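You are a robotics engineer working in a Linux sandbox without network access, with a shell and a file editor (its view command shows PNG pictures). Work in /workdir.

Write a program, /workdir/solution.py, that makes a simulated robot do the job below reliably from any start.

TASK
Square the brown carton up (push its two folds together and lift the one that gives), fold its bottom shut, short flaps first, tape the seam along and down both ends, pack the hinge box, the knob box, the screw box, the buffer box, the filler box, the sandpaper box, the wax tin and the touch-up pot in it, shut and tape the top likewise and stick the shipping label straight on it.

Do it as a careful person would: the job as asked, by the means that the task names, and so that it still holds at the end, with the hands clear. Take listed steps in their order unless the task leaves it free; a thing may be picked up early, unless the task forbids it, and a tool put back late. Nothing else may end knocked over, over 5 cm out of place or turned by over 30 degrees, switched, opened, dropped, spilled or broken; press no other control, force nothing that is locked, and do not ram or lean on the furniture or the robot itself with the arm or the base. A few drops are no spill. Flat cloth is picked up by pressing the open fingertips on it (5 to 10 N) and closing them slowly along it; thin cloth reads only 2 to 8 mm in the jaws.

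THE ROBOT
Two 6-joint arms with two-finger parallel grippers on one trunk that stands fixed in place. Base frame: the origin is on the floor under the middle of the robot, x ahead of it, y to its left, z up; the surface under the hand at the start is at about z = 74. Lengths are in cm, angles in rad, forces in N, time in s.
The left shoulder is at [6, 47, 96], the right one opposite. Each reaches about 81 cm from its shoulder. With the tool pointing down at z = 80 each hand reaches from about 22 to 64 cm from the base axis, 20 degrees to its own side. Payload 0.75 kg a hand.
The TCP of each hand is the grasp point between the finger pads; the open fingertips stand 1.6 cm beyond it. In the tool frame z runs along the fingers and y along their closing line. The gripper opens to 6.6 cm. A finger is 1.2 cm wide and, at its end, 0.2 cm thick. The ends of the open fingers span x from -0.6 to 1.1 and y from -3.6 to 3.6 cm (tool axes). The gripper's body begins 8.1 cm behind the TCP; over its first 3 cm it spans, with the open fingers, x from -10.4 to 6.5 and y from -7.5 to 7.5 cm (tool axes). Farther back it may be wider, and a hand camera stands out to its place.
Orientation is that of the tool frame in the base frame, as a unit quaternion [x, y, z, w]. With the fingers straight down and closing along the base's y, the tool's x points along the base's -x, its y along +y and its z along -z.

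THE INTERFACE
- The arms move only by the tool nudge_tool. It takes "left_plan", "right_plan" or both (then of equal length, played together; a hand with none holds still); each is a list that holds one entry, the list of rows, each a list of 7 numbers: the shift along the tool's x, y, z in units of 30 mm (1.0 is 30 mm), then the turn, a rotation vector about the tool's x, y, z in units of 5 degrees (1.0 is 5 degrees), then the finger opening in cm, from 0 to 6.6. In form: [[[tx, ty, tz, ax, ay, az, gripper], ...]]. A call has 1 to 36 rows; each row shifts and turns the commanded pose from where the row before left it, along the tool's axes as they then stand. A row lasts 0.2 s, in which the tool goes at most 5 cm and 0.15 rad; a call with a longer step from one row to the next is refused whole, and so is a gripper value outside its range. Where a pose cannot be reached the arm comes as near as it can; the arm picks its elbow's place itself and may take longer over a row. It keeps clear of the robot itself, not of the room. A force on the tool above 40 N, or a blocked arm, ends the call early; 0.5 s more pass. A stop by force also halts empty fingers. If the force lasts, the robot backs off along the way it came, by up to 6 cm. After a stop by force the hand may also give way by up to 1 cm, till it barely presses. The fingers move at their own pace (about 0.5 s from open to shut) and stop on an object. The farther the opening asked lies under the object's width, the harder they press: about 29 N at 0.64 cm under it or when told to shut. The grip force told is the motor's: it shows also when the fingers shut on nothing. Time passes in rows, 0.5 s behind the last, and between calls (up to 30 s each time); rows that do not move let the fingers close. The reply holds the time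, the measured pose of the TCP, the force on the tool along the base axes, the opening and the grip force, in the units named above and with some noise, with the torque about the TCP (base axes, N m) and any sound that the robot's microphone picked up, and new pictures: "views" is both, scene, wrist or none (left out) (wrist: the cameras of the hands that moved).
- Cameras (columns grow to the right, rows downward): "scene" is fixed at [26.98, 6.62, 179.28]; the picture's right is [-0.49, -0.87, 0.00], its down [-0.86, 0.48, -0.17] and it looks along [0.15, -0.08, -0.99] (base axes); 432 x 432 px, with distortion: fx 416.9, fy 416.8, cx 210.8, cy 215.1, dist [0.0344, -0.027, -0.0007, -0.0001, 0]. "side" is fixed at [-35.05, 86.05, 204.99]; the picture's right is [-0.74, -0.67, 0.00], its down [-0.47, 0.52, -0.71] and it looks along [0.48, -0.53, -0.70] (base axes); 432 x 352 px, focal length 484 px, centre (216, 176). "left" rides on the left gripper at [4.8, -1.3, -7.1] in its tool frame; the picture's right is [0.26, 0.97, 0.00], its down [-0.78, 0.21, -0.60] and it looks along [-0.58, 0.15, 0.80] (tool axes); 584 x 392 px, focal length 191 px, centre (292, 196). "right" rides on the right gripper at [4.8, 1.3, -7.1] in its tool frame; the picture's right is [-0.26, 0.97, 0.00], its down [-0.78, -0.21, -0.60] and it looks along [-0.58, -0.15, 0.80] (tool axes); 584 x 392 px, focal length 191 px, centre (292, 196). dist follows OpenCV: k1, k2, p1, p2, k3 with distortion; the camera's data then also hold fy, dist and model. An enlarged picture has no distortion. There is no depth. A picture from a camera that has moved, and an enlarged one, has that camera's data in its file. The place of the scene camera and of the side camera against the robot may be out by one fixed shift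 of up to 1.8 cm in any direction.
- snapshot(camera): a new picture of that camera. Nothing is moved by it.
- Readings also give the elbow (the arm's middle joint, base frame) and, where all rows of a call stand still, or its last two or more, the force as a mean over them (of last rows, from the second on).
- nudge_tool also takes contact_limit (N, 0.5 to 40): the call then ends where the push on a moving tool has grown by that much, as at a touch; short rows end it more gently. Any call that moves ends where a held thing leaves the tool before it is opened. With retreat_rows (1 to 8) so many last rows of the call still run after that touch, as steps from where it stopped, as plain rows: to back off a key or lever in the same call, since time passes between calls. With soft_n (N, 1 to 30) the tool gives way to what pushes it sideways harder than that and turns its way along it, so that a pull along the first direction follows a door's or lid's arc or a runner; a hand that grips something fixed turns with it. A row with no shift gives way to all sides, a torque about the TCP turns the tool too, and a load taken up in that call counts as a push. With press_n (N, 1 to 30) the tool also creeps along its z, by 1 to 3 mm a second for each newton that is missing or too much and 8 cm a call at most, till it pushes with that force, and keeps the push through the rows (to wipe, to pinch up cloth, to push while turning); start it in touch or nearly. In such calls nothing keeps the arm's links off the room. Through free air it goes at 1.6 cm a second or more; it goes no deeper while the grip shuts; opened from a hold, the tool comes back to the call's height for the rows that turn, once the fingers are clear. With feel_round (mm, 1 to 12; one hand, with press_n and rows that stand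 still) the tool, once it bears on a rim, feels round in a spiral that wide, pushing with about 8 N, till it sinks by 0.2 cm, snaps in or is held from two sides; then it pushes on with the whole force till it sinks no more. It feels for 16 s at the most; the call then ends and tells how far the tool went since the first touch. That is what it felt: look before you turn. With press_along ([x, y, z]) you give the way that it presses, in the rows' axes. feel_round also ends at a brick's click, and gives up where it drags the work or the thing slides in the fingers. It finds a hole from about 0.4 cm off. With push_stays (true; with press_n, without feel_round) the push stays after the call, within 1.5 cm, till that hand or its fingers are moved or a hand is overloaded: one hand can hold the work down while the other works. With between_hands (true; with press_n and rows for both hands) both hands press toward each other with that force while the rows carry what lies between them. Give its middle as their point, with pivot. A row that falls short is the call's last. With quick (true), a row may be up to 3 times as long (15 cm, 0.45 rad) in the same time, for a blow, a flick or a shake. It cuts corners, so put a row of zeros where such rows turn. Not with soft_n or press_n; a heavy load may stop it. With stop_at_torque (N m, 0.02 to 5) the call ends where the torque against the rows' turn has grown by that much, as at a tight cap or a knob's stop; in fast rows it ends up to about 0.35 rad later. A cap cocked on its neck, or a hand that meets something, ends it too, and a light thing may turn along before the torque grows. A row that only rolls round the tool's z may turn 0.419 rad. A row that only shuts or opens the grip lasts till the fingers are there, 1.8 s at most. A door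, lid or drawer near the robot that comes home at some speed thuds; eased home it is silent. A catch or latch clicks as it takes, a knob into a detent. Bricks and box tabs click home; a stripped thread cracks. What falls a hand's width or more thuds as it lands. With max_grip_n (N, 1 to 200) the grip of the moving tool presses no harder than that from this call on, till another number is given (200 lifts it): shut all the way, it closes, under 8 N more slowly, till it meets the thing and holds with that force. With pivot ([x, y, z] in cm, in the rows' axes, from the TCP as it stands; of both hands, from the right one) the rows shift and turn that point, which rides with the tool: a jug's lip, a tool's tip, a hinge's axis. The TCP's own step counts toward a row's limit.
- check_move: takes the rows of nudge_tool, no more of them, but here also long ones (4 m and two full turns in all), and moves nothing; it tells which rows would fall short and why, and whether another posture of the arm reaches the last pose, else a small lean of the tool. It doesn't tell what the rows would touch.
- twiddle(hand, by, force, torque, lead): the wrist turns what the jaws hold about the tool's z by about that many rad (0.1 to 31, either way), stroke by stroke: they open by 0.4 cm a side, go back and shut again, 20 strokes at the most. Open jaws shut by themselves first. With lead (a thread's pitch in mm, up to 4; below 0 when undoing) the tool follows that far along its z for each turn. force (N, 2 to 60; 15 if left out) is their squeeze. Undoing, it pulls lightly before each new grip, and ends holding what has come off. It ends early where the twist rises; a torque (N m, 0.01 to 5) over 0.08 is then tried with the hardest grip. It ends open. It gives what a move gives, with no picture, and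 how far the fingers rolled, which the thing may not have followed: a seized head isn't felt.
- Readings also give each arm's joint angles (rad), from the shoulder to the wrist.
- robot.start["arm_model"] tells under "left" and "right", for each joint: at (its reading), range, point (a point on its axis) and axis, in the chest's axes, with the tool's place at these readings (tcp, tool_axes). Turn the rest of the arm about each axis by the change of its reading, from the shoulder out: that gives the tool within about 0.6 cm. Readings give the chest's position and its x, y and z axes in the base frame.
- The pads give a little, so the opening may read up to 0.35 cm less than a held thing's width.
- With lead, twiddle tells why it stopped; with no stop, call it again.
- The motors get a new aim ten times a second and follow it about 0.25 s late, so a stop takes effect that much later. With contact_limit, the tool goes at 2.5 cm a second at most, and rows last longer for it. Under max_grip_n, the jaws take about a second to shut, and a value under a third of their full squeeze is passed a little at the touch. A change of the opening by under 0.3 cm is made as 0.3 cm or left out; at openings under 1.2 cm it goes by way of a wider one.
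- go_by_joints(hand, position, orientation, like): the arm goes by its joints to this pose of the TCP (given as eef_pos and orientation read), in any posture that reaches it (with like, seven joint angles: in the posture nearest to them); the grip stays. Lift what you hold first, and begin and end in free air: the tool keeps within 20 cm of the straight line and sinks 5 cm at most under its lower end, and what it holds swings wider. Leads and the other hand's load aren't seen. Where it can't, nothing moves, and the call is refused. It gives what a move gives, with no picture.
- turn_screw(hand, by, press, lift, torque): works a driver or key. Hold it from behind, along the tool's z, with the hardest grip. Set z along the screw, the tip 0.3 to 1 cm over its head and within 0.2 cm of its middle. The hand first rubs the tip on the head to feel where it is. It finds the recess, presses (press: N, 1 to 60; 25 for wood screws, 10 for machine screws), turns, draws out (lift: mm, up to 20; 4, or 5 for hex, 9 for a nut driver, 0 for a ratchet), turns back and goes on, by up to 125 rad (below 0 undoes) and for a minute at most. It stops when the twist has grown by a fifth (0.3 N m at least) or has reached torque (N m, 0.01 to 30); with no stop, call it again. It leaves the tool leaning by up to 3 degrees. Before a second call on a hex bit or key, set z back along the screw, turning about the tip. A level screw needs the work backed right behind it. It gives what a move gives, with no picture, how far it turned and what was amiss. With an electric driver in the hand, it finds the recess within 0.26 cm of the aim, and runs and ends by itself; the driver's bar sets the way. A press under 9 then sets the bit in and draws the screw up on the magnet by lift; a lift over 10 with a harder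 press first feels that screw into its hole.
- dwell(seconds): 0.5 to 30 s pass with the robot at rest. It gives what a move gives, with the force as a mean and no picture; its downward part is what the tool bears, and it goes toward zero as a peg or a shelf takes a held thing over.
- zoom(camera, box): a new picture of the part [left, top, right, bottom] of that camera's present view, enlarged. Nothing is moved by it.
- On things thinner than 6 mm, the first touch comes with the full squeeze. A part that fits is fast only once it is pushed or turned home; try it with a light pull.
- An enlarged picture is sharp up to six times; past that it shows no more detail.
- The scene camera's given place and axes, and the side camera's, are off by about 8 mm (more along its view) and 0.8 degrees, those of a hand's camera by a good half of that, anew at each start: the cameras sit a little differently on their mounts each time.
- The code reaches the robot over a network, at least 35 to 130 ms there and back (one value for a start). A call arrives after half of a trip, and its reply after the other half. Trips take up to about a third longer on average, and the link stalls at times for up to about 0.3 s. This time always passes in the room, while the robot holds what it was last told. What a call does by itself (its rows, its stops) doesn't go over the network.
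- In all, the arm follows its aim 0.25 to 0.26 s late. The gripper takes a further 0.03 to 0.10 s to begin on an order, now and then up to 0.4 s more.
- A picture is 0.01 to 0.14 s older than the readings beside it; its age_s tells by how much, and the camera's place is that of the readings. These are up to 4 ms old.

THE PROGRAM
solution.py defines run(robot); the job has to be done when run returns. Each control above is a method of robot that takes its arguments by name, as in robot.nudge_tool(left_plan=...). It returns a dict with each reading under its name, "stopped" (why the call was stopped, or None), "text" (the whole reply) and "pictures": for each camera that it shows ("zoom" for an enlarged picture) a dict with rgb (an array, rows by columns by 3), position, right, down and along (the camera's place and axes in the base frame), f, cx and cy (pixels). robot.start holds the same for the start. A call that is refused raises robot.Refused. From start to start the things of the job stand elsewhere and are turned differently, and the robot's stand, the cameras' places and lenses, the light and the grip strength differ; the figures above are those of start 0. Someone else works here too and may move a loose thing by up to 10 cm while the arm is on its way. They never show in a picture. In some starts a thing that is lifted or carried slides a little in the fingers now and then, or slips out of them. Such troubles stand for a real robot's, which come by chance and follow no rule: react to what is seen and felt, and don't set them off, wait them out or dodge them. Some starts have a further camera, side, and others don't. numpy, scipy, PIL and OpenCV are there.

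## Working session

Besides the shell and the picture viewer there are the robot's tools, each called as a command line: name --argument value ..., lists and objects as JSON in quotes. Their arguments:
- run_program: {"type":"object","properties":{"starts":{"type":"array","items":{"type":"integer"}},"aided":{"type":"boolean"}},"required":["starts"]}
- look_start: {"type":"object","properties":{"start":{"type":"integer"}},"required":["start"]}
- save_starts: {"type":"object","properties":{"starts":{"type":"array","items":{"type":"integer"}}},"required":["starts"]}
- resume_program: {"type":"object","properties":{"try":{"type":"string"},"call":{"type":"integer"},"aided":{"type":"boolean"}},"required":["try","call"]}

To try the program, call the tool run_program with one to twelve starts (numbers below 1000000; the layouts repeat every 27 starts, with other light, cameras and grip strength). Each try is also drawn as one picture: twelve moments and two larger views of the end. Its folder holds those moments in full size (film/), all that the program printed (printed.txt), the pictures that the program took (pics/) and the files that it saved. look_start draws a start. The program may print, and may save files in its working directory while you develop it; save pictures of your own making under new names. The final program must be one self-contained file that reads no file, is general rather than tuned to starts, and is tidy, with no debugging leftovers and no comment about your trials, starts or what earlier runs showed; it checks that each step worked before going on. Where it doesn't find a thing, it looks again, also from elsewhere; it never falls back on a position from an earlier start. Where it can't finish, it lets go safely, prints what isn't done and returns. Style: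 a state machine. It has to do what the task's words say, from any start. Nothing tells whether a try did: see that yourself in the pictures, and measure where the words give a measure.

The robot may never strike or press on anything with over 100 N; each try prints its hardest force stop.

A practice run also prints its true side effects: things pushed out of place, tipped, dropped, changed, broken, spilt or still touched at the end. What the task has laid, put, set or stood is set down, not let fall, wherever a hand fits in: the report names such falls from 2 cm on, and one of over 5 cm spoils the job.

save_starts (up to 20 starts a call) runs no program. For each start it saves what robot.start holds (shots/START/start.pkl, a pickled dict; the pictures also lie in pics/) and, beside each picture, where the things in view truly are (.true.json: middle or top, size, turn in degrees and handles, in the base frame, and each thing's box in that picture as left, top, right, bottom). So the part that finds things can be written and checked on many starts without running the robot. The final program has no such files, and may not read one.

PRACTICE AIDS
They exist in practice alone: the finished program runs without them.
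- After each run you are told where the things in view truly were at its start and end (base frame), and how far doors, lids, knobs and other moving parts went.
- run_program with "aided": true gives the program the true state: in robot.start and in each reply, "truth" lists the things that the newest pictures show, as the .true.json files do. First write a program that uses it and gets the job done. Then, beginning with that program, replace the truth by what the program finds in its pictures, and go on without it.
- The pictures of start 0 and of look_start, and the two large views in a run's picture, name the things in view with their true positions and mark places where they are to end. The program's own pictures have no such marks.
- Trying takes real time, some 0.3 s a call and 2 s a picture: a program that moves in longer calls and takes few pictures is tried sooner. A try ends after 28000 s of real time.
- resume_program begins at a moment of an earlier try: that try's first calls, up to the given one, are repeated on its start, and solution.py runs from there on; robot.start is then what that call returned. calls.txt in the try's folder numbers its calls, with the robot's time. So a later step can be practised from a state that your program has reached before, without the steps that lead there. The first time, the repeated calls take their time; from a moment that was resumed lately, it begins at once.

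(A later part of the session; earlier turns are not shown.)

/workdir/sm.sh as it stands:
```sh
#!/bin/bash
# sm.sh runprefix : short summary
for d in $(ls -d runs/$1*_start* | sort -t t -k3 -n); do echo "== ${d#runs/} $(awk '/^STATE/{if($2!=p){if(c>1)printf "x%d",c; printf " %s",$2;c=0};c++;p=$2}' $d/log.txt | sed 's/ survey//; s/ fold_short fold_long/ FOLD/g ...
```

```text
truly, at the end (base frame, cm): brown carton middle [43.7, -1.0, 79.2], turned -35.0 degrees; hinge box middle [41.0, -5.0, 76.3], turned -35.0 degrees; brown carton inside top [38.7, -8.1, 74.8], turned -35.0 degrees; knob box middle [36.2, -11.2, 76.3], turned -37.0 degrees; screw box middle [36.2, -10.8, 79.7], turned -34.0 degrees; buffer box middle [34.3, -1.1, 75.8], turned 141.0 degrees; filler box middle [30.7, -6.8, 75.8], turned 140.0 degrees; sandpaper box middle [48.1, -9.3, 76.0], turned -39.0 degrees; wax tin middle [43.9, -16.0, 76.0], turned -61.0 degrees; touch-up pot middle [40.7, -4.5, 80.1], turned 109.0 degrees; shipping label middle [40.8, -4.8, 84.6], turned -123.0 degrees; end rail middle [44.0, 47.5, 84.3], turned -90.0 degrees; brown carton back top flap middle [36.3, -11.8, 84.3], turned to 89.9 degrees (shut 90.0, open 0.0); brown carton back wall middle [33.8, -15.3, 79.2], turned to 90.7 degrees (shut 90.0, open 0.0); pin hinge middle [35.5, 44.7, 76.0], turned -90.0 degrees; brown carton right top flap middle [45.2, -12.7, 83.9], turned to 90.0 degrees (shut 90.0, open 0.0)
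truly, parts that move: brown carton front bottom flap turns from 90 (shut) to 0 (open) degrees: 0 at the start, 0 to 90.6 on the way, 90 at the end; brown carton left bottom flap turns from 90 (shut) to 0 (open) degrees: 0 at the start, 0 to 172 on the way, 89.7 at the end; brown carton left wall turns from 90 (shut) to 0 (open) degrees: 2 at the start, 2 to 90.5 on the way, 89.3 at the end; brown carton back bottom flap turns from 90 (shut) to 0 (open) degrees: 0 at the start, -2.6 to 90.7 on the way, 90.3 at the end; brown carton right bottom flap turns from 90 (shut) to 0 (open) degrees: -0 at the start, -0 to 172 on the way, 89.8 at the end; brown carton back wall turns from 90 (shut) to 0 (open) degrees: 178 at the start, 45 to 178 on the way, 90.7 at the end; brown carton right wall turns from 90 (shut) to 0 (open) degrees: 2 at the start, 2 to 135 on the way, 89.3 at the end; brown carton right top flap turns from 90 (shut) to 0 (open) degrees: -0 at the start, -0 to 139.7 on the way, 90 at the end

start 340: the program ran to its end; ended at 392 s after 196 calls; force stops 8, the hardest at 41 N; side effects: none; picture: runs/098_start340/film.png
truly, at the start (base frame, cm): brown carton middle [41.0, 6.5, 74.2], turned -90.0 degrees; hinge box middle [37.0, 22.6, 75.8], turned 178.0 degrees; brown carton inside top [36.5, 6.5, 82.8], turned -90.0 degrees; knob box middle [37.1, 32.0, 76.0], turned 6.0 degrees; screw box middle [62.1, 19.1, 75.4], turned -79.0 degrees; buffer box middle [48.1, 25.7, 75.1], turned -146.0 degrees; filler box middle [59.9, 10.2, 75.1], turned 68.0 degrees; sandpaper box middle [44.3, 43.3, 75.2], turned -147.0 degrees; wax tin middle [61.0, 30.0, 75.3], turned -62.0 degrees; touch-up pot middle [58.3, 44.8, 76.0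], turned 82.0 degrees; shipping label middle [65.5, -18.0, 81.5], turned -90.0 degrees; end rail middle [39.0, 52.5, 84.3], turned -90.0 degrees; middle rail middle [45.5, 52.5, 84.3], turned -90.0 degrees; end rail middle [52.0, 52.5, 84.3], turned -90.0 degrees; brown carton back bottom flap middle [31.6, -10.5, 75.2], turned to 0.0 degrees (shut 90.0, open 0.0); brown carton back wall middle [41.0, -10.5, 75.2], turned to 178.0 degrees (shut 90.0, open 0.0)
truly, at the end (base frame, cm): brown carton middle [30.2, -15.3, 87.6], turned -36.0 degrees; hinge box middle [50.8, 36.2, 75.8], turned 167.0 degrees; brown carton inside top [35.3, -8.3, 92.1], turned -36.0 degrees; knob box middle [35.8, 37.8, 76.0], turned -17.0 degrees; screw box middle [62.1, 19.1, 75.4], turned -79.0 degrees; buffer box middle [48.1, 25.7, 75.1], turned -146.0 degrees; filler box middle [59.9, 10.2, 75.1], turned 68.0 degrees; sandpaper box middle [44.3, 43.3, 75.2], turned -147.0 degrees; wax tin middle [61.0, 30.0, 75.3], turned -62.0 degrees; touch-up pot middle [58.3, 44.8, 76.0], turned 82.0 degrees; shipping label middle [65.5, -18.0, 81.5], turned -90.0 degrees; brown carton front bottom flap middle [32.2, -12.5, 95.3], turned to 53.2 degrees (shut 90.0, open 0.0); brown carton right bottom flap middle [42.1, -13.1, 91.2], turned to 105.3 degrees (shut 90.0, open 0.0); brown carton right wall middle [45.4, -15.7, 87.6], turned to 87.7 degrees (shut 90.0, open 0.0); brown carton back bottom flap middle [38.9, -4.5, 95.3], turned to 53.4 degrees (shut 90.0, open 0.0); end rail middle [39.0, 52.5, 84.3], turned -90.0 degrees
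truly, parts that move: brown carton back bottom flap turns from 90 (shut) to 0 (open) degrees: 0 at the start, -2.5 to 90.6 on the way, 53.4 at the end; brown carton back wall turns from 90 (shut) to 0 (open) degrees: 178 at the start, 45 to 178 on the way, 92.3 at the end; brown carton left bottom flap turns from 90 (shut) to 0 (open) degrees: 0 at the start, 0 to 172 on the way, 105.3 at the end; brown carton right bottom flap turns from 90 (shut) to 0 (open) degrees: -0 at the start, -0 to 172 on the way, 105.3 at the end; brown carton front bottom flap turns from 90 (shut) to 0 (open) degrees: 0 at the start, -1.4 to 90.6 on the way, 53.2 at the end; brown carton left wall turns from 90 (shut) to 0 (open) degrees: 2 at the start, 2 to 89.7 on the way, 87.7 at the end; brown carton left top flap turns from 90 (shut) to 0 (open) degrees: 0 at the start, 0 to 0 on the way, -0 at the end; brown carton front top flap turns from 90 (shut) to 0 (open) degrees: 0 at the start, 0 to 1.4 on the way, 1.4 at the end

start 346: the program ran to its end; ended at 1163 s after 646 calls; force stops 0; side effects: none; picture: runs/098_start346/film.png
truly, at the start (base frame, cm): brown carton middle [39.1, -2.8, 74.2], turned -96.0 degrees; hinge box middle [30.0, 19.3, 75.8], turned 102.0 degrees; brown carton inside top [34.7, -2.3, 82.8], turned -96.0 degrees; knob box middle [54.6, 15.1, 76.0], turned -72.0 degrees; screw box middle [59.6, -6.1, 75.4], turned 111.0 degrees; buffer box middle [41.4, 27.0, 75.1], turned 100.0 degrees; filler box middle [46.9, 18.0, 75.1], turned 103.0 degrees; sandpaper box middle [55.9, 27.5, 75.2], turned -127.0 degrees; wax tin middle [61.3, 7.1, 75.3], turned -23.0 degrees; touch-up pot middle [39.5, 15.6, 76.0], turned -128.0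 degrees; shipping label middle [61.6, -26.7, 81.5], turned -89.0 degrees; end rail middle [39.0, 42.5, 84.3], turned -90.0 degrees; brown carton left wall middle [39.5, 0.7, 74.9], turned to 2.0 degrees (shut 90.0, open 0.0); brown carton left bottom flap middle [30.5, 1.7, 74.9], turned to 0.0 degrees (shut 90.0, open 0.0); middle rail middle [45.5, 42.5, 84.3], turned -90.0 degrees; brown carton back wall middle [37.2, -19.7, 75.2], turned to 178.0 degrees (shut 90.0, open 0.0)
truly, at the end (base frame, cm): brown carton middle [41.0, -1.4, 79.2], turned -37.0 degrees; hinge box middle [37.8, -5.7, 76.3], turned -36.0 degrees; brown carton inside top [35.8, -8.4, 74.8], turned -37.0 degrees; knob box middle [33.2, -11.6, 76.3], turned -38.0 degrees; screw box middle [33.9, -11.6, 79.7], turned 143.0 degrees; buffer box middle [30.9, -1.0, 75.8], turned 141.0 degrees; filler box middle [27.2, -7.0, 75.8], turned -37.0 degrees; sandpaper box middle [44.9, -9.9, 76.0], turned 140.0 degrees; wax tin middle [40.7, -16.5, 76.0], turned -32.0 degrees; touch-up pot middle [37.7, -5.6, 80.1], turned -162.0 degrees; shipping label middle [38.3, -5.1, 84.6], turned -125.0 degrees; end rail middle [39.0, 42.5, 84.3], turned -90.0 degrees; middle rail middle [45.5, 42.5, 84.3], turned -90.0 degrees; brown carton back top flap middle [33.3, -11.9, 84.3], turned to 89.9 degrees (shut 90.0, open 0.0); pin hinge middle [30.5, 39.7, 76.0], turned -90.0 degrees; brown carton back wall middle [30.7, -15.4, 79.2], turned to 90.6 degrees (shut 90.0, open 0.0)
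truly, parts that move: brown carton left wall turns from 90 (shut) to 0 (open) degrees: 2 at the start, 2 to 91.1 on the way, 89.4 at the end; brown carton left bottom flap turns from 90 (shut) to 0 (open) degrees: 0 at the start, 0 to 172 on the way, 89.7 at the end; brown carton back wall turns from 90 (shut) to 0 (open) degrees: 178 at the start, 45 to 178 on the way, 90.6 at the end; brown carton back bottom flap turns from 90 (shut) to 0 (open) degrees: 0 at the start, -2.5 to 90.6 on the way, 90.2 at the end; brown carton right bottom flap turns from 90 (shut) to 0 (open) degrees: -0 at the start, -0 to 172 on the way, 89.8 at the end; brown carton right wall turns from 90 (shut) to 0 (open) degrees: 2 at the start, 2 to 135 on the way, 89.4 at the end; brown carton front bottom flap turns from 90 (shut) to 0 (open) degrees: 0 at the start, -1.4 to 90.4 on the way, 90 at the end; brown carton right top flap turns from 90 (shut) to 0 (open) degrees: -0 at the start, -0 to 139.5 on the way, 90 at the end

start 348: the program ran to its end; ended at 1393 s after 792 calls; force stops 0; side effects: none; picture: runs/098_start348/film.png
truly, at the start (base frame, cm): brown carton middle [36.1, -1.8, 74.2], turned -88.0 degrees; hinge box middle [30.8, 29.7, 75.8], turned -81.0 degrees; brown carton inside top [31.7, -2.0, 82.8], turned -88.0 degrees; knob box middle [37.0, 19.9, 76.0], turned 69.0 degrees; screw box middle [52.2, 19.0, 75.4], turned 61.0 degrees; buffer box middle [61.3, 38.7, 75.1], turned -147.0 degrees; filler box middle [55.9, 27.8, 75.1], turned 38.0 degrees; sandpaper box middle [39.2, 37.6, 75.2], turned 168.0 degrees; wax tin middle [57.7, -7.6, 75.3], turned -118.0 degrees; touch-up pot middle [63.8, 10.8, 76.0], turned -63.0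 degrees; shipping label middle [63.0, -21.1, 81.5], turned -108.0 degrees; brown carton left wall middle [36.0, 1.7, 74.9], turned to 2.0 degrees (shut 90.0, open 0.0); brown carton left bottom flap middle [27.0, 1.3, 74.9], turned to 0.0 degrees (shut 90.0, open 0.0); brown carton front bottom flap middle [26.7, -2.2, 74.2], turned to 0.0 degrees (shut 90.0, open 0.0); brown carton left top flap middle [45.0, 2.1, 74.9], turned to 0.0 degrees (shut 90.0, open 0.0); brown carton front top flap middle [45.5, -1.4, 74.2], turned to 0.0 degrees (shut 90.0, open 0.0)
truly, at the end (base frame, cm): brown carton middle [41.5, -1.2, 79.2], turned -38.0 degrees; hinge box middle [38.3, -5.4, 76.1], turned 144.0 degrees; brown carton inside top [36.2, -8.0, 74.8], turned -38.0 degrees; knob box middle [33.6, -11.1, 76.3], turned -37.0 degrees; screw box middle [33.2, -10.8, 79.7], turned -38.0 degrees; buffer box middle [31.5, -0.2, 75.8], turned -38.0 degrees; filler box middle [28.1, -5.9, 75.8], turned -40.0 degrees; sandpaper box middle [44.9, -9.3, 76.0], turned -40.0 degrees; wax tin middle [40.6, -15.6, 76.0], turned 172.0 degrees; shipping label middle [39.3, -1.7, 84.5], turned -121.0 degrees; end rail middle [39.0, 47.5, 84.3], turned -90.0 degrees; brown carton back top flap middle [33.6, -11.6, 84.3], turned to 89.9 degrees (shut 90.0, open 0.0); middle rail middle [45.5, 47.5, 84.3], turned -90.0 degrees; brown carton back wall middle [31.0, -15.0, 79.2], turned to 90.4 degrees (shut 90.0, open 0.0); pin hinge middle [30.5, 44.7, 76.0], turned -90.0 degrees; brown carton right top flap middle [42.4, -12.9, 83.9], turned to 90.0 degrees (shut 90.0, open 0.0)
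truly, parts that move: brown carton left wall turns from 90 (shut) to 0 (open) degrees: 2 at the start, 2 to 92.7 on the way, 89.6 at the end; brown carton left bottom flap turns from 90 (shut) to 0 (open) degrees: 0 at the start, -1.2 to 172 on the way, 89.8 at the end; brown carton front bottom flap turns from 90 (shut) to 0 (open) degrees: 0 at the start, -1.4 to 90.6 on the way, 90 at the end; brown carton left top flap turns from 90 (shut) to 0 (open) degrees: 0 at the start, -0.3 to 144 on the way, 90 at the end; brown carton front top flap turns from 90 (shut) to 0 (open) degrees: 0 at the start, 0 to 90.3 on the way, 90.3 at the end; brown carton back bottom flap turns from 90 (shut) to 0 (open) degrees: 0 at the start, -2.5 to 90.7 on the way, 90 at the end; brown carton back wall turns from 90 (shut) to 0 (open) degrees: 178 at the start, 45 to 178 on the way, 90.4 at the end; brown carton right top flap turns from 90 (shut) to 0 (open) degrees: -0 at the start, -0 to 139.6 on the way, 90 at the end

start 350: the program ran to its end; ended at 1405 s after 884 calls; force stops 0; side effects: none; picture: runs/098_start350/film.png
truly, at the start (base frame, cm): brown carton middle [41.0, 6.5, 74.2], turned -90.0 degrees; hinge box middle [31.1, 32.2, 75.8], turned 166.0 degrees; brown carton inside top [36.5, 6.5, 82.8], turned -90.0 degrees; knob box middle [32.8, 42.3, 76.0], turned -80.0 degrees; screw box middle [46.2, 28.0, 75.4], turned -4.0 degrees; buffer box middle [62.8, 19.3, 75.1], turned 115.0 degrees; filler box middle [64.3, 8.0, 75.1], turned 42.0 degrees; sandpaper box middle [48.6, 42.9, 75.2], turned 95.0 degrees; wax tin middle [55.0, 21.6, 75.3], turned 7.0 degrees; touch-up pot middle [60.3, 36.2, 76.0], turned -81.0 degrees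; shipping label middle [65.5, -18.0, 81.5], turned -90.0 degrees; middle rail middle [45.5, 52.5, 84.3], turned -90.0 degrees; end rail middle [39.0, 52.5, 84.3], turned -90.0 degrees; end rail middle [52.0, 52.5, 84.3], turned -90.0 degrees; rail rack middle [45.5, 52.5, 75.4], turned -90.0 degrees; pin hinge middle [30.5, 49.7, 76.0], turned -90.0 degrees
truly, at the end (base frame, cm): hinge box middle [38.1, -4.8, 76.3], turned 150.0 degrees; brown carton inside top [35.3, -8.3, 74.8], turned -38.0 degrees; knob box middle [32.8, -11.2, 76.3], turned 143.0 degrees; screw box middle [32.4, -10.6, 79.7], turned -39.0 degrees; buffer box middle [44.1, -10.7, 75.8], turned 143.0 degrees; filler box middle [39.0, -15.8, 75.8], turned -36.0 degrees; sandpaper box middle [26.2, -7.3, 76.0], turned 139.0 degrees; wax tin middle [30.0, -0.5, 76.0], turned -92.0 degrees; touch-up pot middle [36.6, -4.8, 80.1], turned -132.0 degrees; shipping label middle [38.5, -4.1, 84.5], turned -125.0 degrees; brown carton back top flap middle [32.7, -11.9, 84.3], turned to 89.9 degrees (shut 90.0, open 0.0); end rail middle [39.0, 52.5, 84.3], turned -90.0 degrees; brown carton right top flap middle [41.5, -13.2, 83.9], turned to 90.0 degrees (shut 90.0, open 0.0); brown carton back wall middle [30.1, -15.3, 79.2], turned to 90.7 degrees (shut 90.0, open 0.0); middle rail middle [45.5, 52.5, 84.3], turned -90.0 degrees; pin hinge middle [30.5, 49.7, 76.0], turned -90.0 degrees
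truly, parts that move: brown carton left bottom flap turns from 90 (shut) to 0 (open) degrees: 0 at the start, 0 to 172 on the way, 89.7 at the end; brown carton back bottom flap turns from 90 (shut) to 0 (open) degrees: 0 at the start, -2.5 to 90.7 on the way, 90.3 at the end; brown carton right bottom flap turns from 90 (shut) to 0 (open) degrees: -0 at the start, -0 to 172 on the way, 89.8 at the end; brown carton front bottom flap turns from 90 (shut) to 0 (open) degrees: 0 at the start, 0 to 90.6 on the way, 90 at the end; brown carton left wall turns from 90 (shut) to 0 (open) degrees: 2 at the start, 2 to 90.3 on the way, 89.3 at the end; brown carton back wall turns from 90 (shut) to 0 (open) degrees: 178 at the start, 45 to 178 on the way, 90.7 at the end; brown carton left top flap turns from 90 (shut) to 0 (open) degrees: 0 at the start, 0 to 139.7 on the way, 90 at the end; brown carton front top flap turns from 90 (shut) to 0 (open) degrees: 0 at the start, -0.4 to 90.3 on the way, 90.3 at the end

start 327: the program ran to its end; ended at 1500 s after 1009 calls; force stops 0; side effects: none; picture: runs/098_start327/film.png
truly, at the start (base frame, cm): brown carton middle [36.4, -2.0, 74.2], turned -87.0 degrees; hinge box middle [32.7, 17.6, 75.8], turned -41.0 degrees; brown carton inside top [31.9, -2.3, 82.8], turned -87.0 degrees; knob box middle [35.3, 30.6, 76.0], turned 110.0 degrees; screw box middle [41.1, 19.9, 75.4], turned 84.0 degrees; buffer box middle [48.2, 21.7, 75.1], turned -13.0 degrees; filler box middle [61.9, 7.3, 75.1], turned -67.0 degrees; sandpaper box middle [45.5, 33.6, 75.2], turned 173.0 degrees; wax tin middle [61.7, -6.9, 75.3], turned 124.0 degrees; touch-up pot middle [60.0, 35.7, 76.0], turned -13.0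 degrees; shipping label middle [68.3, -30.5, 81.5], turned -102.0 degrees; end rail middle [39.0, 42.5, 84.3], turned -90.0 degrees; brown carton left wall middle [36.2, 1.5, 74.9], turned to 2.0 degrees (shut 90.0, open 0.0); middle rail middle [45.5, 42.5, 84.3], turned -90.0 degrees; brown carton front bottom flap middle [27.0, -2.6, 74.2], turned to 0.0 degrees (shut 90.0, open 0.0); brown carton left bottom flap middle [27.2, 1.0, 74.9], turned to 0.0 degrees (shut 90.0, open 0.0)
truly, at the end (base frame, cm): brown carton middle [22.8, 10.7, 87.6], turned -69.0 degrees; hinge box middle [56.8, 27.7, 75.8], turned -20.0 degrees; brown carton inside top [30.9, 13.8, 92.1], turned -69.0 degrees; knob box middle [35.7, 30.9, 76.0], turned 114.0 degrees; screw box middle [41.3, 20.1, 75.4], turned 84.0 degrees; buffer box middle [48.2, 21.7, 75.1], turned -13.0 degrees; filler box middle [61.9, 7.3, 75.1], turned -67.0 degrees; sandpaper box middle [45.5, 33.6, 75.2], turned 173.0 degrees; wax tin middle [61.7, -6.9, 75.3], turned 124.0 degrees; touch-up pot middle [60.0, 35.7, 76.0], turned -13.0 degrees; shipping label middle [68.3, -30.5, 81.5], turned -102.0 degrees; brown carton left bottom flap middle [28.0, 20.9, 91.3], turned to 103.9 degrees (shut 90.0, open 0.0); brown carton left wall middle [26.7, 24.9, 87.6], turned to 87.7 degrees (shut 90.0, open 0.0); brown carton back bottom flap middle [35.2, 14.7, 92.7], turned to 90.7 degrees (shut 90.0, open 0.0); brown carton front bottom flap middle [26.8, 12.2, 92.7], turned to 90.6 degrees (shut 90.0, open 0.0); end rail middle [39.0, 42.5, 84.3], turned -90.0 degrees
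truly, parts that move: brown carton left wall turns from 90 (shut) to 0 (open) degrees: 2 at the start, 2 to 91.6 on the way, 87.7 at the end; brown carton front bottom flap turns from 90 (shut) to 0 (open) degrees: 0 at the start, -1.4 to 90.6 on the way, 90.6 at the end; brown carton left bottom flap turns from 90 (shut) to 0 (open) degrees: 0 at the start, -1.5 to 172 on the way, 103.9 at the end; brown carton back bottom flap turns from 90 (shut) to 0 (open) degrees: 0 at the start, -2.5 to 90.9 on the way, 90.7 at the end; brown carton back wall turns from 90 (shut) to 0 (open) degrees: 178 at the start, 45 to 178 on the way, 92.3 at the end; brown carton right bottom flap turns from 90 (shut) to 0 (open) degrees: -0 at the start, -0 to 172 on the way, 108.6 at the end; brown carton right wall turns from 90 (shut) to 0 (open) degrees: 2 at the start, 2 to 135 on the way, 87.7 at the end; brown carton right top flap turns from 90 (shut) to 0 (open) degrees: -0 at the start, -0 to -0 on the way, 0 at the end

start 330: the program ran to its end; ended at 1176 s after 641 calls; force stops 0; side effects: none; picture: runs/098_start330/film.png
truly, at the start (base frame, cm): brown carton middle [46.0, 1.5, 74.2], turned -90.0 degrees; hinge box middle [34.3, 21.9, 75.8], turned -177.0 degrees; brown carton inside top [41.5, 1.5, 82.8], turned -90.0 degrees; knob box middle [33.3, 35.2, 76.0], turned 141.0 degrees; screw box middle [52.7, 19.1, 75.4], turned -60.0 degrees; buffer box middle [43.7, 30.4, 75.1], turned 155.0 degrees; filler box middle [63.8, 11.6, 75.1], turned -111.0 degrees; sandpaper box middle [53.5, 37.5, 75.2], turned 166.0 degrees; wax tin middle [42.2, 18.2, 75.3], turned 173.0 degrees; touch-up pot middle [68.2, 30.5, 76.0], turned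 52.0 degrees; shipping label middle [70.5, -23.0, 81.5], turned -90.0 degrees; end rail middle [44.0, 47.5, 84.3], turned -90.0 degrees; middle rail middle [50.5, 47.5, 84.3], turned -90.0 degrees; pin hinge middle [35.5, 44.7, 76.0], turned -90.0 degrees; end rail middle [57.0, 47.5, 84.3], turned -90.0 degrees; brown carton back bottom flap middle [36.6, -15.5, 75.2], turned to 0.0 degrees (shut 90.0, open 0.0)
truly, at the end (base frame, cm): hinge box middle [41.1, -6.2, 76.3], turned 147.0 degrees; brown carton inside top [39.0, -8.8, 74.8], turned -37.0 degrees; screw box middle [36.1, -11.7, 79.7], turned 144.0 degrees; buffer box middle [47.6, -11.2, 75.8], turned -38.0 degrees; filler box middle [42.8, -16.3, 75.8], turned -39.0 degrees; sandpaper box middle [29.8, -7.4, 76.0], turned 147.0 degrees; wax tin middle [33.7, -1.0, 76.0], turned 168.0 degrees; touch-up pot middle [41.2, -6.4, 80.1], turned 15.0 degrees; shipping label middle [41.1, -6.0, 84.6], turned -124.0 degrees; end rail middle [44.0, 47.5, 84.3], turned -90.0 degrees; brown carton back top flap middle [36.5, -12.4, 84.3], turned to 89.9 degrees (shut 90.0, open 0.0); brown carton back wall middle [33.9, -15.9, 79.2], turned to 90.7 degrees (shut 90.0, open 0.0); pin hinge middle [35.5, 44.7, 76.0], turned -90.0 degrees; middle rail middle [50.5, 47.5, 84.3], turned -90.0 degrees; brown carton right top flap middle [45.3, -13.6, 83.9], turned to 90.0 degrees (shut 90.0, open 0.0); hinge block middle [35.5, 48.5, 75.0], turned -90.0 degrees
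truly, parts that move: brown carton back bottom flap turns from 90 (shut) to 0 (open) degrees: 0 at the start, -2.5 to 90.6 on the way, 90.3 at the end; brown carton right bottom flap turns from 90 (shut) to 0 (open) degrees: -0 at the start, -0 to 172 on the way, 89.7 at the end; brown carton left bottom flap turns from 90 (shut) to 0 (open) degrees: 0 at the start, 0 to 172 on the way, 89.7 at the end; brown carton back wall turns from 90 (shut) to 0 (open) degrees: 178 at the start, 45 to 178 on the way, 90.7 at the end; brown carton front bottom flap turns from 90 (shut) to 0 (open) degrees: 0 at the start, -1.2 to 90.6 on the way, 90 at the end; brown carton right wall turns from 90 (shut) to 0 (open) degrees: 2 at the start, 2 to 135 on the way, 89.3 at the end; brown carton right top flap turns from 90 (shut) to 0 (open) degrees: -0 at the start, -0 to 143.9 on the way, 90 at the end; brown carton back top flap turns from 90 (shut) to 0 (open) degrees: 0 at the start, 0 to 90.3 on the way, 89.9 at the end

start 331: the program ran to its end; ended at 1291 s after 780 calls; force stops 3, the hardest at 50 N; side effects: kit carton is still touched; picture: runs/098_start331/film.png
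truly, at the start (base frame, cm): brown carton middle [42.2, 0.3, 74.2], turned -74.0 degrees; hinge box middle [41.8, 24.3, 75.8], turned -117.0 degrees; brown carton inside top [38.0, -0.9, 82.8], turned -74.0 degrees; knob box middle [33.5, 30.2, 76.0], turned -86.0 degrees; screw box middle [66.4, 22.1, 75.4], turned -13.0 degrees; buffer box middle [65.8, 11.8, 75.1], turned 99.0 degrees; filler box middle [61.5, 36.7, 75.1], turned -67.0 degrees; sandpaper box middle [33.3, 37.8, 75.2], turned 0.0 degrees; wax tin middle [55.0, 18.7, 75.3], turned 57.0 degrees; touch-up pot middle [53.1, 27.0, 76.0], turned 51.0 degrees; shipping label middle [72.2, -22.4, 81.5], turned -75.0 degrees; end rail middle [44.0, 47.5, 84.3], turned -90.0 degrees; brown carton left wall middle [41.3, 3.7, 74.9], turned to 2.0 degrees (shut 90.0, open 0.0); pin hinge middle [35.5, 44.7, 76.0], turned -90.0 degrees; middle rail middle [50.5, 47.5, 84.3], turned -90.0 degrees; brown carton left bottom flap middle [32.6, 1.2, 74.9], turned to 0.0 degrees (shut 90.0, open 0.0)
truly, at the end (base frame, cm): brown carton middle [17.6, 18.8, 84.6], turned -88.0 degrees; hinge box middle [45.9, 29.2, 75.8], turned -116.0 degrees; brown carton inside top [24.8, 19.1, 91.2], turned -88.0 degrees; knob box middle [33.9, 34.2, 76.0], turned -88.0 degrees; screw box middle [66.4, 22.1, 75.4], turned -13.0 degrees; buffer box middle [65.8, 11.8, 75.1], turned 99.0 degrees; filler box middle [61.5, 36.7, 75.1], turned -67.0 degrees; sandpaper box middle [33.3, 39.0, 75.2], turned 2.0 degrees; wax tin middle [55.0, 18.7, 75.3], turned 57.0 degrees; touch-up pot middle [53.1, 27.0, 76.0], turned 51.0 degrees; shipping label middle [72.2, -22.4, 81.5], turned -75.0 degrees; brown carton left bottom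 flap middle [24.6, 26.8, 90.3], turned to 103.8 degrees (shut 90.0, open 0.0); brown carton back bottom flap middle [28.9, 18.6, 92.9], turned to 90.3 degrees (shut 90.0, open 0.0); brown carton left wall middle [25.6, 31.0, 86.8], turned to 87.7 degrees (shut 90.0, open 0.0); brown carton front bottom flap middle [20.4, 19.0, 90.7], turned to 88.8 degrees (shut 90.0, open 0.0); brown carton back wall middle [34.4, 18.8, 89.2], turned to 92.3 degrees (shut 90.0, open 0.0)
truly, parts that move: brown carton left wall turns from 90 (shut) to 0 (open) degrees: 2 at the start, 2 to 92.3 on the way, 87.7 at the end; brown carton left bottom flap turns from 90 (shut) to 0 (open) degrees: 0 at the start, 0 to 172 on the way, 103.8 at the end; brown carton back bottom flap turns from 90 (shut) to 0 (open) degrees: 0 at the start, -11 to 90.7 on the way, 90.3 at the end; brown carton right bottom flap turns from 90 (shut) to 0 (open) degrees: -0 at the start, -0 to 172 on the way, 103.6 at the end; brown carton front bottom flap turns from 90 (shut) to 0 (open) degrees: 0 at the start, -11.3 to 90.6 on the way, 88.8 at the end; brown carton back wall turns from 90 (shut) to 0 (open) degrees: 178 at the start, 59.6 to 178 on the way, 92.3 at the end; brown carton right wall turns from 90 (shut) to 0 (open) degrees: 2 at the start, 2 to 125.9 on the way, 87.7 at the end; brown carton right top flap turns from 90 (shut) to 0 (open) degrees: -0 at the start, -0 to 0.6 on the way, 0.4 at the end

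start 343: the program ran to its end; ended at 1089 s after 602 calls; force stops 0; side effects: none; picture: runs/098_start343/film.png
truly, at the start (base frame, cm): brown carton middle [35.4, -6.0, 74.2], turned -86.0 degrees; hinge box middle [30.7, 17.4, 75.8], turned -39.0 degrees; brown carton inside top [31.0, -6.3, 82.8], turned -86.0 degrees; knob box middle [42.9, 30.2, 76.0], turned -139.0 degrees; screw box middle [44.8, 17.2, 75.4], turned 65.0 degrees; buffer box middle [62.6, 29.9, 75.1], turned 177.0 degrees; filler box middle [56.4, 6.5, 75.1], turned -75.0 degrees; sandpaper box middle [53.6, 30.4, 75.2], turned 63.0 degrees; wax tin middle [55.3, 16.9, 75.3], turned -135.0 degrees; touch-up pot middle [56.7, -3.5, 76.0], turned -107.0 degrees; shipping label middle [72.4, -24.8, 81.5], turned -103.0 degrees; end rail middle [39.0, 42.5, 84.3], turned -90.0 degrees; middle rail middle [45.5, 42.5, 84.3], turned -90.0 degrees; brown carton left bottom flap middle [26.3, -3.1, 74.9], turned to 0.0 degrees (shut 90.0, open 0.0); brown carton front bottom flap middle [26.1, -6.6, 74.2], turned to 0.0 degrees (shut 90.0, open 0.0); pin hinge middle [30.5, 39.7, 76.0], turned -90.0 degrees
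truly, at the end (base frame, cm): brown carton middle [41.5, -1.0, 79.2], turned -36.0 degrees; hinge box middle [38.5, -5.6, 76.3], turned -36.0 degrees; brown carton inside top [36.4, -8.0, 74.8], turned -36.0 degrees; knob box middle [33.8, -11.5, 76.3], turned 143.0 degrees; screw box middle [33.8, -11.5, 79.7], turned -38.0 degrees; buffer box middle [31.2, -0.6, 75.8], turned -38.0 degrees; filler box middle [28.1, -6.9, 75.8], turned 135.0 degrees; sandpaper box middle [45.4, -10.0, 76.0], turned -37.0 degrees; wax tin middle [41.4, -16.2, 76.0], turned -68.0 degrees; touch-up pot middle [38.1, -5.3, 80.1], turned 170.0 degrees; shipping label middle [38.7, -4.9, 84.6], turned -123.0 degrees; end rail middle [39.0, 42.5, 84.3], turned -90.0 degrees; middle rail middle [45.5, 42.5, 84.3], turned -90.0 degrees; brown carton back top flap middle [34.0, -11.7, 84.3], turned to 89.9 degrees (shut 90.0, open 0.0); pin hinge middle [30.5, 39.7, 76.0], turned -90.0 degrees; brown carton back wall middle [31.5, -15.2, 79.2], turned to 90.6 degrees (shut 90.0, open 0.0)
truly, parts that move: brown carton left bottom flap turns from 90 (shut) to 0 (open) degrees: 0 at the start, -1.5 to 172 on the way, 89.7 at the end; brown carton front bottom flap turns from 90 (shut) to 0 (open) degrees: 0 at the start, -1.3 to 90.6 on the way, 90 at the end; brown carton back wall turns from 90 (shut) to 0 (open) degrees: 178 at the start, 45 to 178 on the way, 90.6 at the end; brown carton back bottom flap turns from 90 (shut) to 0 (open) degrees: 0 at the start, -2.5 to 90.6 on the way, 90.2 at the end; brown carton left wall turns from 90 (shut) to 0 (open) degrees: 2 at the start, 2 to 91.4 on the way, 89.4 at the end; brown carton right top flap turns from 90 (shut) to 0 (open)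 degrees: -0 at the start, -0 to 139.6 on the way, 90.1 at the end; brown carton back top flap turns from 90 (shut) to 0 (open) degrees: 0 at the start, 0 to 90.3 on the way, 89.9 at the end; brown carton front top flap turns from 90 (shut) to 0 (open) degrees: 0 at the start, -0.3 to 90.3 on the way, 90.3 at the end
```

```bash
cd /workdir; ./sm.sh 098 "" 12 | cut -c1-260; grep -h "^EXP [0-9]" runs/098_start*/log.txt | awk '{k=$3" tap"$4; v=($8=="True"?sprintf("%.0f",$7):"X"sprintf("%.0f",$7)); s[k]=s[k]" "v} END{for(k in s)print k":"s[k]}' | sort
```

```text
== 098_start327  clear OPEN stand FOLD TAPE fetch_gun tape R assess fetch_gun tape R assess fetch_gun tape R assess fetch_gun tape R assess fetch_gun tape R assess give_up | done 1009 t 1500 | wall 85 
TROUBLE tape 364 the tape does not stick [2806, 2278]
  NOTE 505 tape:2280 right hand out of reach, approached as far as the arm can: row 8 (row 8: the arm is stretched; short by 0.9 c
TROUBLE tape 505 right hand out of reach, approached as far as the arm can: row 8 (row 8: the arm is stretched; short by 0.9 cm an
TROUBLE tape 644 the tape does not stick [2806, 2278]
TROUBLE tape 847 the tape does not stick [2806, 2278]
TROUBLE tape 983 the tape does not stick [2806, 2278]
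== 098_start330  clearx2 OPEN stand FOLD TAPE turn_over packx10 FOLD TAPE LABEL | done 641 t 1176 | wall 87 
== 098_start331  clearx2 OPEN square R assess square assess square assess stand fold_short R assess fold_short R assess FOLD fetch_gun tape R assess fetch_gun tape R assess fetch_gun tape R assess fetch_gun tape give_up | done 780 t 1291 | wall 32 32 73 73 
TROUBLE square 77 the fingers missed the hinge box [2108, 1956]
TROUBLE fold_short 159 row 26 (right hand):  40 N
TROUBLE fold_short 177 row 26 (right hand):  40 N
TROUBLE tape 309 the tape does not stick [2806, 2278]
TROUBLE tape 494 the tape does not stick [2806, 2278]
TROUBLE tape 671 the tape does not stick [2806, 2278]
TROUBLE tape 766 row 6 (left hand):  50 N
== 098_start332  clearx2 OPEN square assess clearx2 OPEN square R assess square R assess square R assess square R assess square R assess give_up | done 288 t 604 | wall 25 5 29 28 28 28 
TROUBLE square 209 the sandpaper box is out of reach [2108, 1956]
TROUBLE square 224 the sandpaper box is out of reach [2108, 1956]
TROUBLE square 239 the sandpaper box is out of reach [2108, 1956]
TROUBLE square 254 the sandpaper box is out of reach [2108, 1956]
TROUBLE square 269 the sandpaper box is out of reach [2108, 1956]
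== 098_start335  R survey clearx2 OPEN stand FOLD TAPE turn_over packx8 R assess packx2 FOLD TAPE take_label R assess take_label R assess take_label R assess take_label R assess take_label give_up | done 818 t 1523 | wall 87 
TROUBLE survey 24 the cameras do not show touch-up pot [1920]
  NOTE 129 fold_short:2220 left hand out of reach, approached as far as the arm can: row 1 (row 1: the arm can't take that pose fr
TROUBLE pack 490 the touch-up pot is nowhere to be seen [2389, 2011]
TROUBLE take_label 740 row 3 (right hand):  40 N
TROUBLE take_label 758 row 3 (right hand):  40 N
TROUBLE take_label 776 row 3 (right hand):  44 N
TROUBLE take_label 794 row 3 (right hand):  40 N
TROUBLE take_label 812 row 3 (right hand):  43 N
  NOTE 816 park:1657 right hand out of reach, approached as far as the arm can: row 12 (row 12: the arm can't take that pose from 
== 098_start338  clearx2 OPEN stand FOLD TAPE turn_over packx9 FOLD TAPE LABEL | done 610 t 1134 | wall 86 
== 098_start339  clearx2 OPEN stand FOLD TAPE turn_over packx10 FOLD TAPE LABEL | done 638 t 1139 | wall 86 
== 098_start340  clearx2 OPEN stand FOLD fetch_gun tape return_gun Rx6 give_up | done 196 t 392 | wall 86 
TROUBLE return_gun 134 row 18 (right hand):  41 N
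TROUBLE recover 141 row 18 (right hand):  40 N
TROUBLE recover 148 row 18 (right hand):  41 N
TROUBLE recover 155 row 18 (right hand):  41 N
TROUBLE recover 162 row 18 (right hand):  41 N
TROUBLE recover 169 row 18 (right hand):  41 N
TROUBLE recover 176 row 18 (right hand):  40 N
TROUBLE give_up 183 row 18 (right hand):  40 N
== 098_start343  clearx2 OPEN stand FOLD TAPE turn_over packx9 FOLD TAPE LABEL | done 602 t 1089 | wall 85 
== 098_start346  clear OPEN stand FOLD fetch_gun R assess TAPE turn_over packx10 FOLD TAPE LABEL | done 646 t 1163 | wall 86 
  NOTE 130 fetch_gun:2258 row 8 (right hand): the held thing left the tool; the commanded pose is now the measured one
TROUBLE fetch_gun 130 row 8 (right hand): the held thing left the tool; the commanded pose is now the measured one [2258, 1622]
== 098_start348  clear OPEN square assess stand FOLD TAPE turn_over packx10 FOLD TAPE TAPE TAPE LABEL | done 792 t 1393 | wall 25 91 
  NOTE 754 take_label:2428 right hand out of reach, approached as far as the arm can: row 14 (row 14: the arm can't take that pose
== 098_start350  clearx2 OPEN stand FOLD TAPE TAPE turn_over packx10 FOLD TAPE TAPE LABEL | done 884 t 1405 | wall 85 
  NOTE 754 press2:2810 heard: rip, rip
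  NOTE 867 press_label:2473 right hand out of reach, approached as far as the arm can: row 20 (row 20: the arm can't take that pos
  NOTE 868 press_label:2473 right hand out of reach, approached as far as the arm can: row 1 (row 1: the arm can't take that pose 
-20 tap0: X21 X21 33 21 21 20
-20 tap1: 19 X33 16 X27 21 26 20
-3 tap0: X21 17 21 28 27 X23 17 32
-31 tap0: X21 26 X33 32 20 15 17 20
```

```bash
cd /workdir && for s in 327 331; do echo "=== $s"; grep -E "^STATE (tape|assess|fold|stand|return)|CARTON|^EXP|GUN m|TROUBLE" runs/098_start$s/log.txt | cut -c1-170 | head -48; done
```

```text
=== 327
STATE assess 49 t 100
  CARTON assess lying 4 m0.87 [36.6 -9.3 3. ] err [-0.3 -0.4 -0.2] yaw -0 tilt 0 wall [85.4]/86 flaps [-0.0, -0.0, None, 0.0] / [0. 0. 0. 0.] 0.5s
STATE stand 57 t 109
  CARTON stand bottom up 4 m0.89 [35.8 -7.5 49.9] err [-0.1 -0.3 -0. ] yaw -0 tilt 90 wall [84.9]/86 flaps [-0.0, -1.5, 0.1, 0.0] / [0. -6. -2. 1.] 0.2s
STATE fold_short 76 t 147
  CARTON fold_short bottom up 4 m0.88 [35.3 -9.1 50.4] err [-0.4 -0.2 -0. ] yaw -2 tilt 90 wall [87.6]/89 flaps [112.6, 112.3, -1.4, -1.4] / [110. 109. -2. -2.] 0.4s
STATE fold_long 94 t 186
  CARTON fold_long bottom up 4 m0.87 [35.4 -8.6 50. ] err [-0.2 -0.3 -0. ] yaw -1 tilt 90 wall [87.9]/89 flaps [104.7, 104.6, 52.0, 53.3] / [88. 88. 52. 54.] 0.1s
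STATE tape 118 t 243
  GUN m0.90 [-0.34 0.08 2. -1.25]
EXP 0 -20 0 G 200 21.1 False T -0.18 -> -0.51
STATE return_gun 250 t 403
  CARTON check_seam bottom up 4 m0.90 [35.7 -9. 49.6] err [-0.4 -0.4 -0. ] yaw -0 tilt 90 wall [87.7]/88 flaps [104.6, 104.5, 90.4, 90.6] / [90. 90. 96. 93.] 0.2s
STATE tape 276 t 463
  GUN m0.84 [-0.26 0.15 3.75 -0.5 ]
EXP 1 -3 0 G 200 20.6 False T -0.04 -> -0.56
TROUBLE tape 364 the tape does not stick [2806, 2278]
STATE assess 379 t 612
  CARTON assess bottom up 4 m0.89 [32. -1.5 39.1] err [-0.3 -0.2 -0. ] yaw -1 tilt 90 wall [87.7]/88 flaps [104.6, 104.4, 90.2, 90.6] / [93. 80. 89. 92.] 0.8s
STATE tape 396 t 641
  GUN m0.83 [-0.19 0.1 2.25 -0.5 ]
EXP 2 -31 0 G 200 21.1 False T -0.17 -> -0.52
TROUBLE tape 505 right hand out of reach, approached as far as the arm can: row 8 (row 8: the arm is stretched; short by 0.9 cm and 0.052 rad) [2806, 2280]
STATE assess 520 t 809
  CARTON assess bottom up 4 m0.85 [32.6 -2. 39.5] err [-0.1 -0.3 -0. ] yaw 0 tilt 90 wall [87.7]/88 flaps [104.5, 104.3, 90.3, 90.6] / [93. 84. 88. 92.] 0.6s
STATE tape 538 t 842
  GUN m0.88 [-0.11 0.1 1.75 -0.25]
EXP 3 -20 1 G 17 19.1 True T 0.02 -> -0.50
TROUBLE tape 644 the tape does not stick [2806, 2278]
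STATE assess 658 t 998
  CARTON assess bottom up 4 m0.85 [32.8 -3.1 38. ] err [-0.1 -0.5 -0. ] yaw -1 tilt 90 wall [87.7]/89 flaps [104.5, 104.2, 90.4, 90.6] / [87. 85. 88. 90.] 0.6s
STATE tape 675 t 1028
  GUN m0.83 [-0.07 0.1 1. 0. ]
EXP 4 -20 0 G 200 21.3 False T -0.15 -> -0.58
TROUBLE tape 847 the tape does not stick [2806, 2278]
STATE assess 862 t 1288
  CARTON assess bottom up 4 m0.76 [29. 11.1 29.4] err [-1.9 -0.9 -0. ] yaw 9 tilt 90 wall [87.7]/77 flaps [110.8, 104.1, 90.3, 90.8] / [87. 85. 87. 119.] 0.8s
STATE tape 879 t 1319
  GUN m0.88 [0.19 0.15 -1. 0. ]
EXP 5 -3 0 G 17 17.3 True T 0.20 -> -0.31
TROUBLE tape 983 the tape does not stick [2806, 2278]
STATE assess 997 t 1482
  CARTON assess bottom up 4 m0.84 [31. 13. 20.] err [-0.1 -0. -0. ] yaw -1 tilt 90 wall [87.7]/88 flaps [108.6, 103.9, 90.6, 90.7] / [86. 79. 90. 90.] 0.7s
=== 331
STATE assess 64 t 170
  CARTON assess lying 4 m0.92 [40.5 -8.6 15.9] err [0.1 -0.3 -0.2] yaw -0 tilt 0 wall [32.7]/34 flaps [0.3, 0.2, 0.1, 0.1] / [0. 0. 0. 0.] 0.3s
TROUBLE square 77 the fingers missed the hinge box [2108, 1956]
STATE assess 81 t 203
  CARTON assess lying 4 m0.92 [40.5 -8.6 15.9] err [0.1 -0.3 -0.2] yaw -0 tilt 0 wall [32.7]/34 flaps [0.3, 0.2, 0.1, 0.1] / [0. 0. 0. 0.] 0.2s
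STATE assess 103 t 251
  CARTON assess lying 4 m0.91 [40.9 -7.9 15.2] err [0.1 -0.8 -0.2] yaw -1 tilt 0 wall [73.6]/76 flaps [0.3, 0.2, 0.2, 0.1] / [0. 0. 0. 0.] 0.2s
STATE assess 128 t 307
  CARTON assess lying 4 m0.92 [41.3 -7.1 14.8] err [0.2 -1.1 -0.2] yaw -0 tilt 0 wall [73.6]/77 flaps [0.3, 0.2, 0.1, 0.1] / [0. 0. 0. 0.] 0.3s
STATE stand 136 t 317
  CARTON stand bottom up 4 m0.90 [38.3 -8.9 46.1] err [-0.4 -0.4 -0. ] yaw 0 tilt 90 wall [75.2]/75 flaps [0.3, 0.2, 0.1, 0.0] / [0. 0. 0. -2.] 0.1s
STATE fold_short 155 t 351
TROUBLE fold_short 159 stopped in row 26 (right hand): the force on the tool passed its limit at 40 N (the readings are from after the stop); the commanded pose is now th
STATE assess 165 t 380
  CARTON assess bottom up 4 m0.89 [38.3 -7.9 49.9] err [-0.8 -0.6 -0. ] yaw -0 tilt 90 wall [82.2]/80 flaps [36.2, 33.7, -7.6, -8.9] / [37. 96. -3. -15.] 0.7s
STATE fold_short 173 t 390
TROUBLE fold_short 177 stopped in row 26 (right hand): the force on the tool passed its limit at 40 N (the readings are from after the stop); the commanded pose is now th
STATE assess 184 t 417
  CARTON assess bottom up 4 m0.90 [38.8 -5.6 52.1] err [-0.2 -0.1 -0. ] yaw -1 tilt 90 wall [84.8]/84 flaps [42.0, 39.5, -7.7, -8.9] / [42. 86. -8. -8.] 0.9s
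STATE fold_short 192 t 427
  CARTON fold_short bottom up 4 m0.89 [38.2 -9.1 50. ] err [-0.3 -0.4 -0. ] yaw -1 tilt 90 wall [87.5]/88 flaps [112.9, 112.8, -7.5, -8.7] / [107. 109. -7. -10.] 0.5s
STATE fold_long 210 t 468
  CARTON fold_long bottom up 4 m0.88 [38.6 -8.6 49.6] err [-0.3 -0.3 -0. ] yaw -0 tilt 90 wall [87.6]/88 flaps [109.1, 108.9, 52.8, 53.5] / [88. 88. 53. 54.] 0.2s
STATE tape 232 t 518
  GUN m0.89 [-0.15 -0.05 2. -2. ]
EXP 0 -31 0 G 200 32.9 False T -0.09 -> -0.85
TROUBLE tape 309 the tape does not stick [2806, 2278]
STATE assess 325 t 649
  CARTON assess bottom up 4 m0.90 [35.8 -6.4 51.1] err [-0.3 -0.2 -0. ] yaw -1 tilt 90 wall [87.6]/88 flaps [108.0, 107.7, 52.9, 53.6] / [86. 93. 53. 54.] 0.5s
STATE tape 341 t 678
  GUN m0.88 [0.07 -0.03 2.5 -2. ]
EXP 1 -20 1 G 200 32.8 False T -0.16 -> -0.75
TROUBLE tape 494 the tape does not stick [2806, 2278]
STATE assess 509 t 903
  CARTON assess bottom up 4 m0.85 [34.3 3.8 24.9] err [0. -0.4 -0. ] yaw -0 tilt 90 wall [87.7]/86 flaps [104.2, 104.4, 52.6, 53.7] / [100. 90. 52. 85.] 0.8s
STATE tape 524 t 932
  GUN m0.84 [0.11 0.1 2. -1. ]
EXP 2 -20 0 G 200 33.3 True T 0.01 -> -0.78
TROUBLE tape 671 the tape does not stick [2806, 2278]
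STATE assess 687 t 1150
  CARTON assess bottom up 4 m0.77 [26. 18. 6.9] err [-0.8 0.2 2.6] yaw 3 tilt 76 wall [87.7]/82 flaps [103.6, 103.9, 89.6, 89.7] / [112. 94. 41. 92.] 0.7s
STATE tape 705 t 1181
  GUN m0.86 [-0.07 0.25 1.25 0. ]
EXP 3 -3 0 G 26 28.0 True T 0.15 -> -0.61
TROUBLE tape 766 stopped in row 6 (left hand): the force on the tool passed its limit at 50 N (the readings are from after the stop); the commanded pose is now the measur
```

```bash
cd /workdir && for s in 327 331 348 350; do echo "=== $s"; awk '/^STATE tape/{printf "\n| "} /TAPE [NSF]/{printf "%s%s%s%s ", $2,$3, ($6=="RIP"?"R":""), ($8=="BROKEN"?"B":"")}' runs/098_start$s/log.txt | cut -c1-330; done
```

```text
=== 327

| N0 N0 N0 N0 N0 N0 N0 N0 N0 N0 N1 N2 N3 N2 N2 N2R N3 N3.4 N3.4 N3.4 S0 S1R S2R S3 S4R S5R S6 S7 S8R S9 S10R S11 S12R S13 S14R S15 S16R S17 S18R S19 S20 S21R S22 S23R F0 F1 F2 F1 F3 
| N0 N0 N0 N0 N0 N0 N0 N0 N0 N0 N1 N2 N3 N2 N2 N2 S0 S1 S2R S3 S4 S5 S4 S4 S4 
| N0 N0 N0 N0 N0 N0 N0 N0 N0R N1 N2R N3R S0 S1 S2 S1R S2R S3 S4R S5 S6R S7 S8R S9R S10 S11 S12 S11 S11 S11 S13R S14 S15 S16R S17 S18R S19 S20R S21 S22R S23 
| N0 N0R N1 N2 N3 N2 N2 N2 S0R S1R S2 S3R S4 S5R S6R S7 S8 S9R S10 S11R S12 S13 S14 S13 S13 S13 S15 S16 S17RB S18RB S19B S20B S21RB S22RB S23B S23.4B S23.4B S23.4B 
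| N0 N0 N0 N0 N0 N0 N0 N0 N0 N0 N1 N2 N3 N2 N2 N2R N3 N3.4 N3.4 N3.4 S0 S1 S2 S1 S1R S2R S3 S4 S5 S4R S5 S6 S7 S6 S6 S6 S8 S9 S10 S9 S9 S9 S11 S12 S13 S12 S12 S12B 
| N0 N0R N1 N2 N3 N2R N3 S0R S1R S2 S3R S4 S5R S6 S7R S8R S9 S10 S11 S10 S10R S11 S12R S13 S14 S15R S16 S17 S18 S17 S17 S17 S19 S20 S21 S20 S20 S20 S22 S23 S23.4 S23.4 S23.4 
=== 331

| N0 N0 N0 N0 N0 N0 N0 N0 N0 N0 N1 N2 N3 N2 N2 N2 S0 S1 S2 S1 S1 S1 
| N0 N0 N0 N0 N0 N0 N0 N0 N0 N0 N1 N2 N3 N2 N2 N2 S0 S1 S2 S1 S1 S1R S2 S3 S4 S3 S3 S3 S5 S6 S7 S6 S6 S6 S8 S9 S10 S9 S9 S9 
| N0 N0 N0 N0 N0 N0 N0R N1 N2 N3 N2R N3R S0 S1R S2R S3R S4 S5 S6 S5B S5RB S6RB S7B S8B S9B S8B S8B S8B S10B S11B S12B S11B S11B S11B S13B S14B S15B S14B S14B S14B 
| N0 N0 N0 N0 N0 N0R N1 N2R N3R S0R S1 S2 S3R S4 S5R S6 S7R S8 S9R 
=== 348

| N0R N1R N2 N3R S0R S1 S2R S3 S4R S5 S6R S7 S8R S9 S10R S11 S12R S13 S14R S15 S16R S17 S18R S19 S20R S21 S22R S23R F0R F1 F2R F3 F4R 
| N0 N0 N0 N0 N0 N0R N1 N2 N3 N2R N3R S0R S1 S2R S3R S4 S5R S6 S7R S8 S9R S10 S11R S12 S13R S14 S15R S16 S17R S18 S19 S20 S19 S19 S19 S21 S22 S23R F0R F1 F2 F3 F2 F4 
| 
| N0R N1 N2R N3 S0R S1 S2R S3R S4 S5R S6 S7 S8 S7R S8R S9 S10R S11R S12 S13 S14R S15 S16R S17 S18R S19 S20R S21 S22R S23 F0 F1 F0R F1 F2R F3 F4R 
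=== 350

| N0 N0 N0 N0R N1 N2 N3 N2 N2 N2 S0 S1 S2 S1 S1 S1R S2R S3 S4R S5 S6 S7R S8R S9 S10R S11 S12 S13R S14 S15R S16 S17R S18 S19R S20 S21R S22 S23R F0 F1R 
| N0 N0 N0R N1R N2 N3R S0R S1 S2R S3 S4R S5 S6R S7 S8R S9 S10 S11R S12 S13R S14 S15R S16 S17R S18R S19 S20 S21R S22 S23R F0 F1R F2 F3 F4 F3R 
| N0 N0 N0 N0 N0 N0 N0R N1 N2 N3 N2R N3 S0R S1R S2 S3R S4 S5 S6R S7R S8 S9 S10R S11 S12R S13 S14 S15 S14 S14 S14 S16R S17 S18R S19 S20R S21 S22R S23 S23.4 S23.4 S23.4 F0 F1 F2 F1R F2 F3 
| N0 N0 N0R N1 N2 N3 N2R N3R S0R S1R S2R S3 S4R S5 S6R S7 S8R S9 S10R S11 S12 S13R S14R S15 S16 S17R S18 S19R S20 S21R S22 S23R F0 F1R F2 F3 F4R 
```

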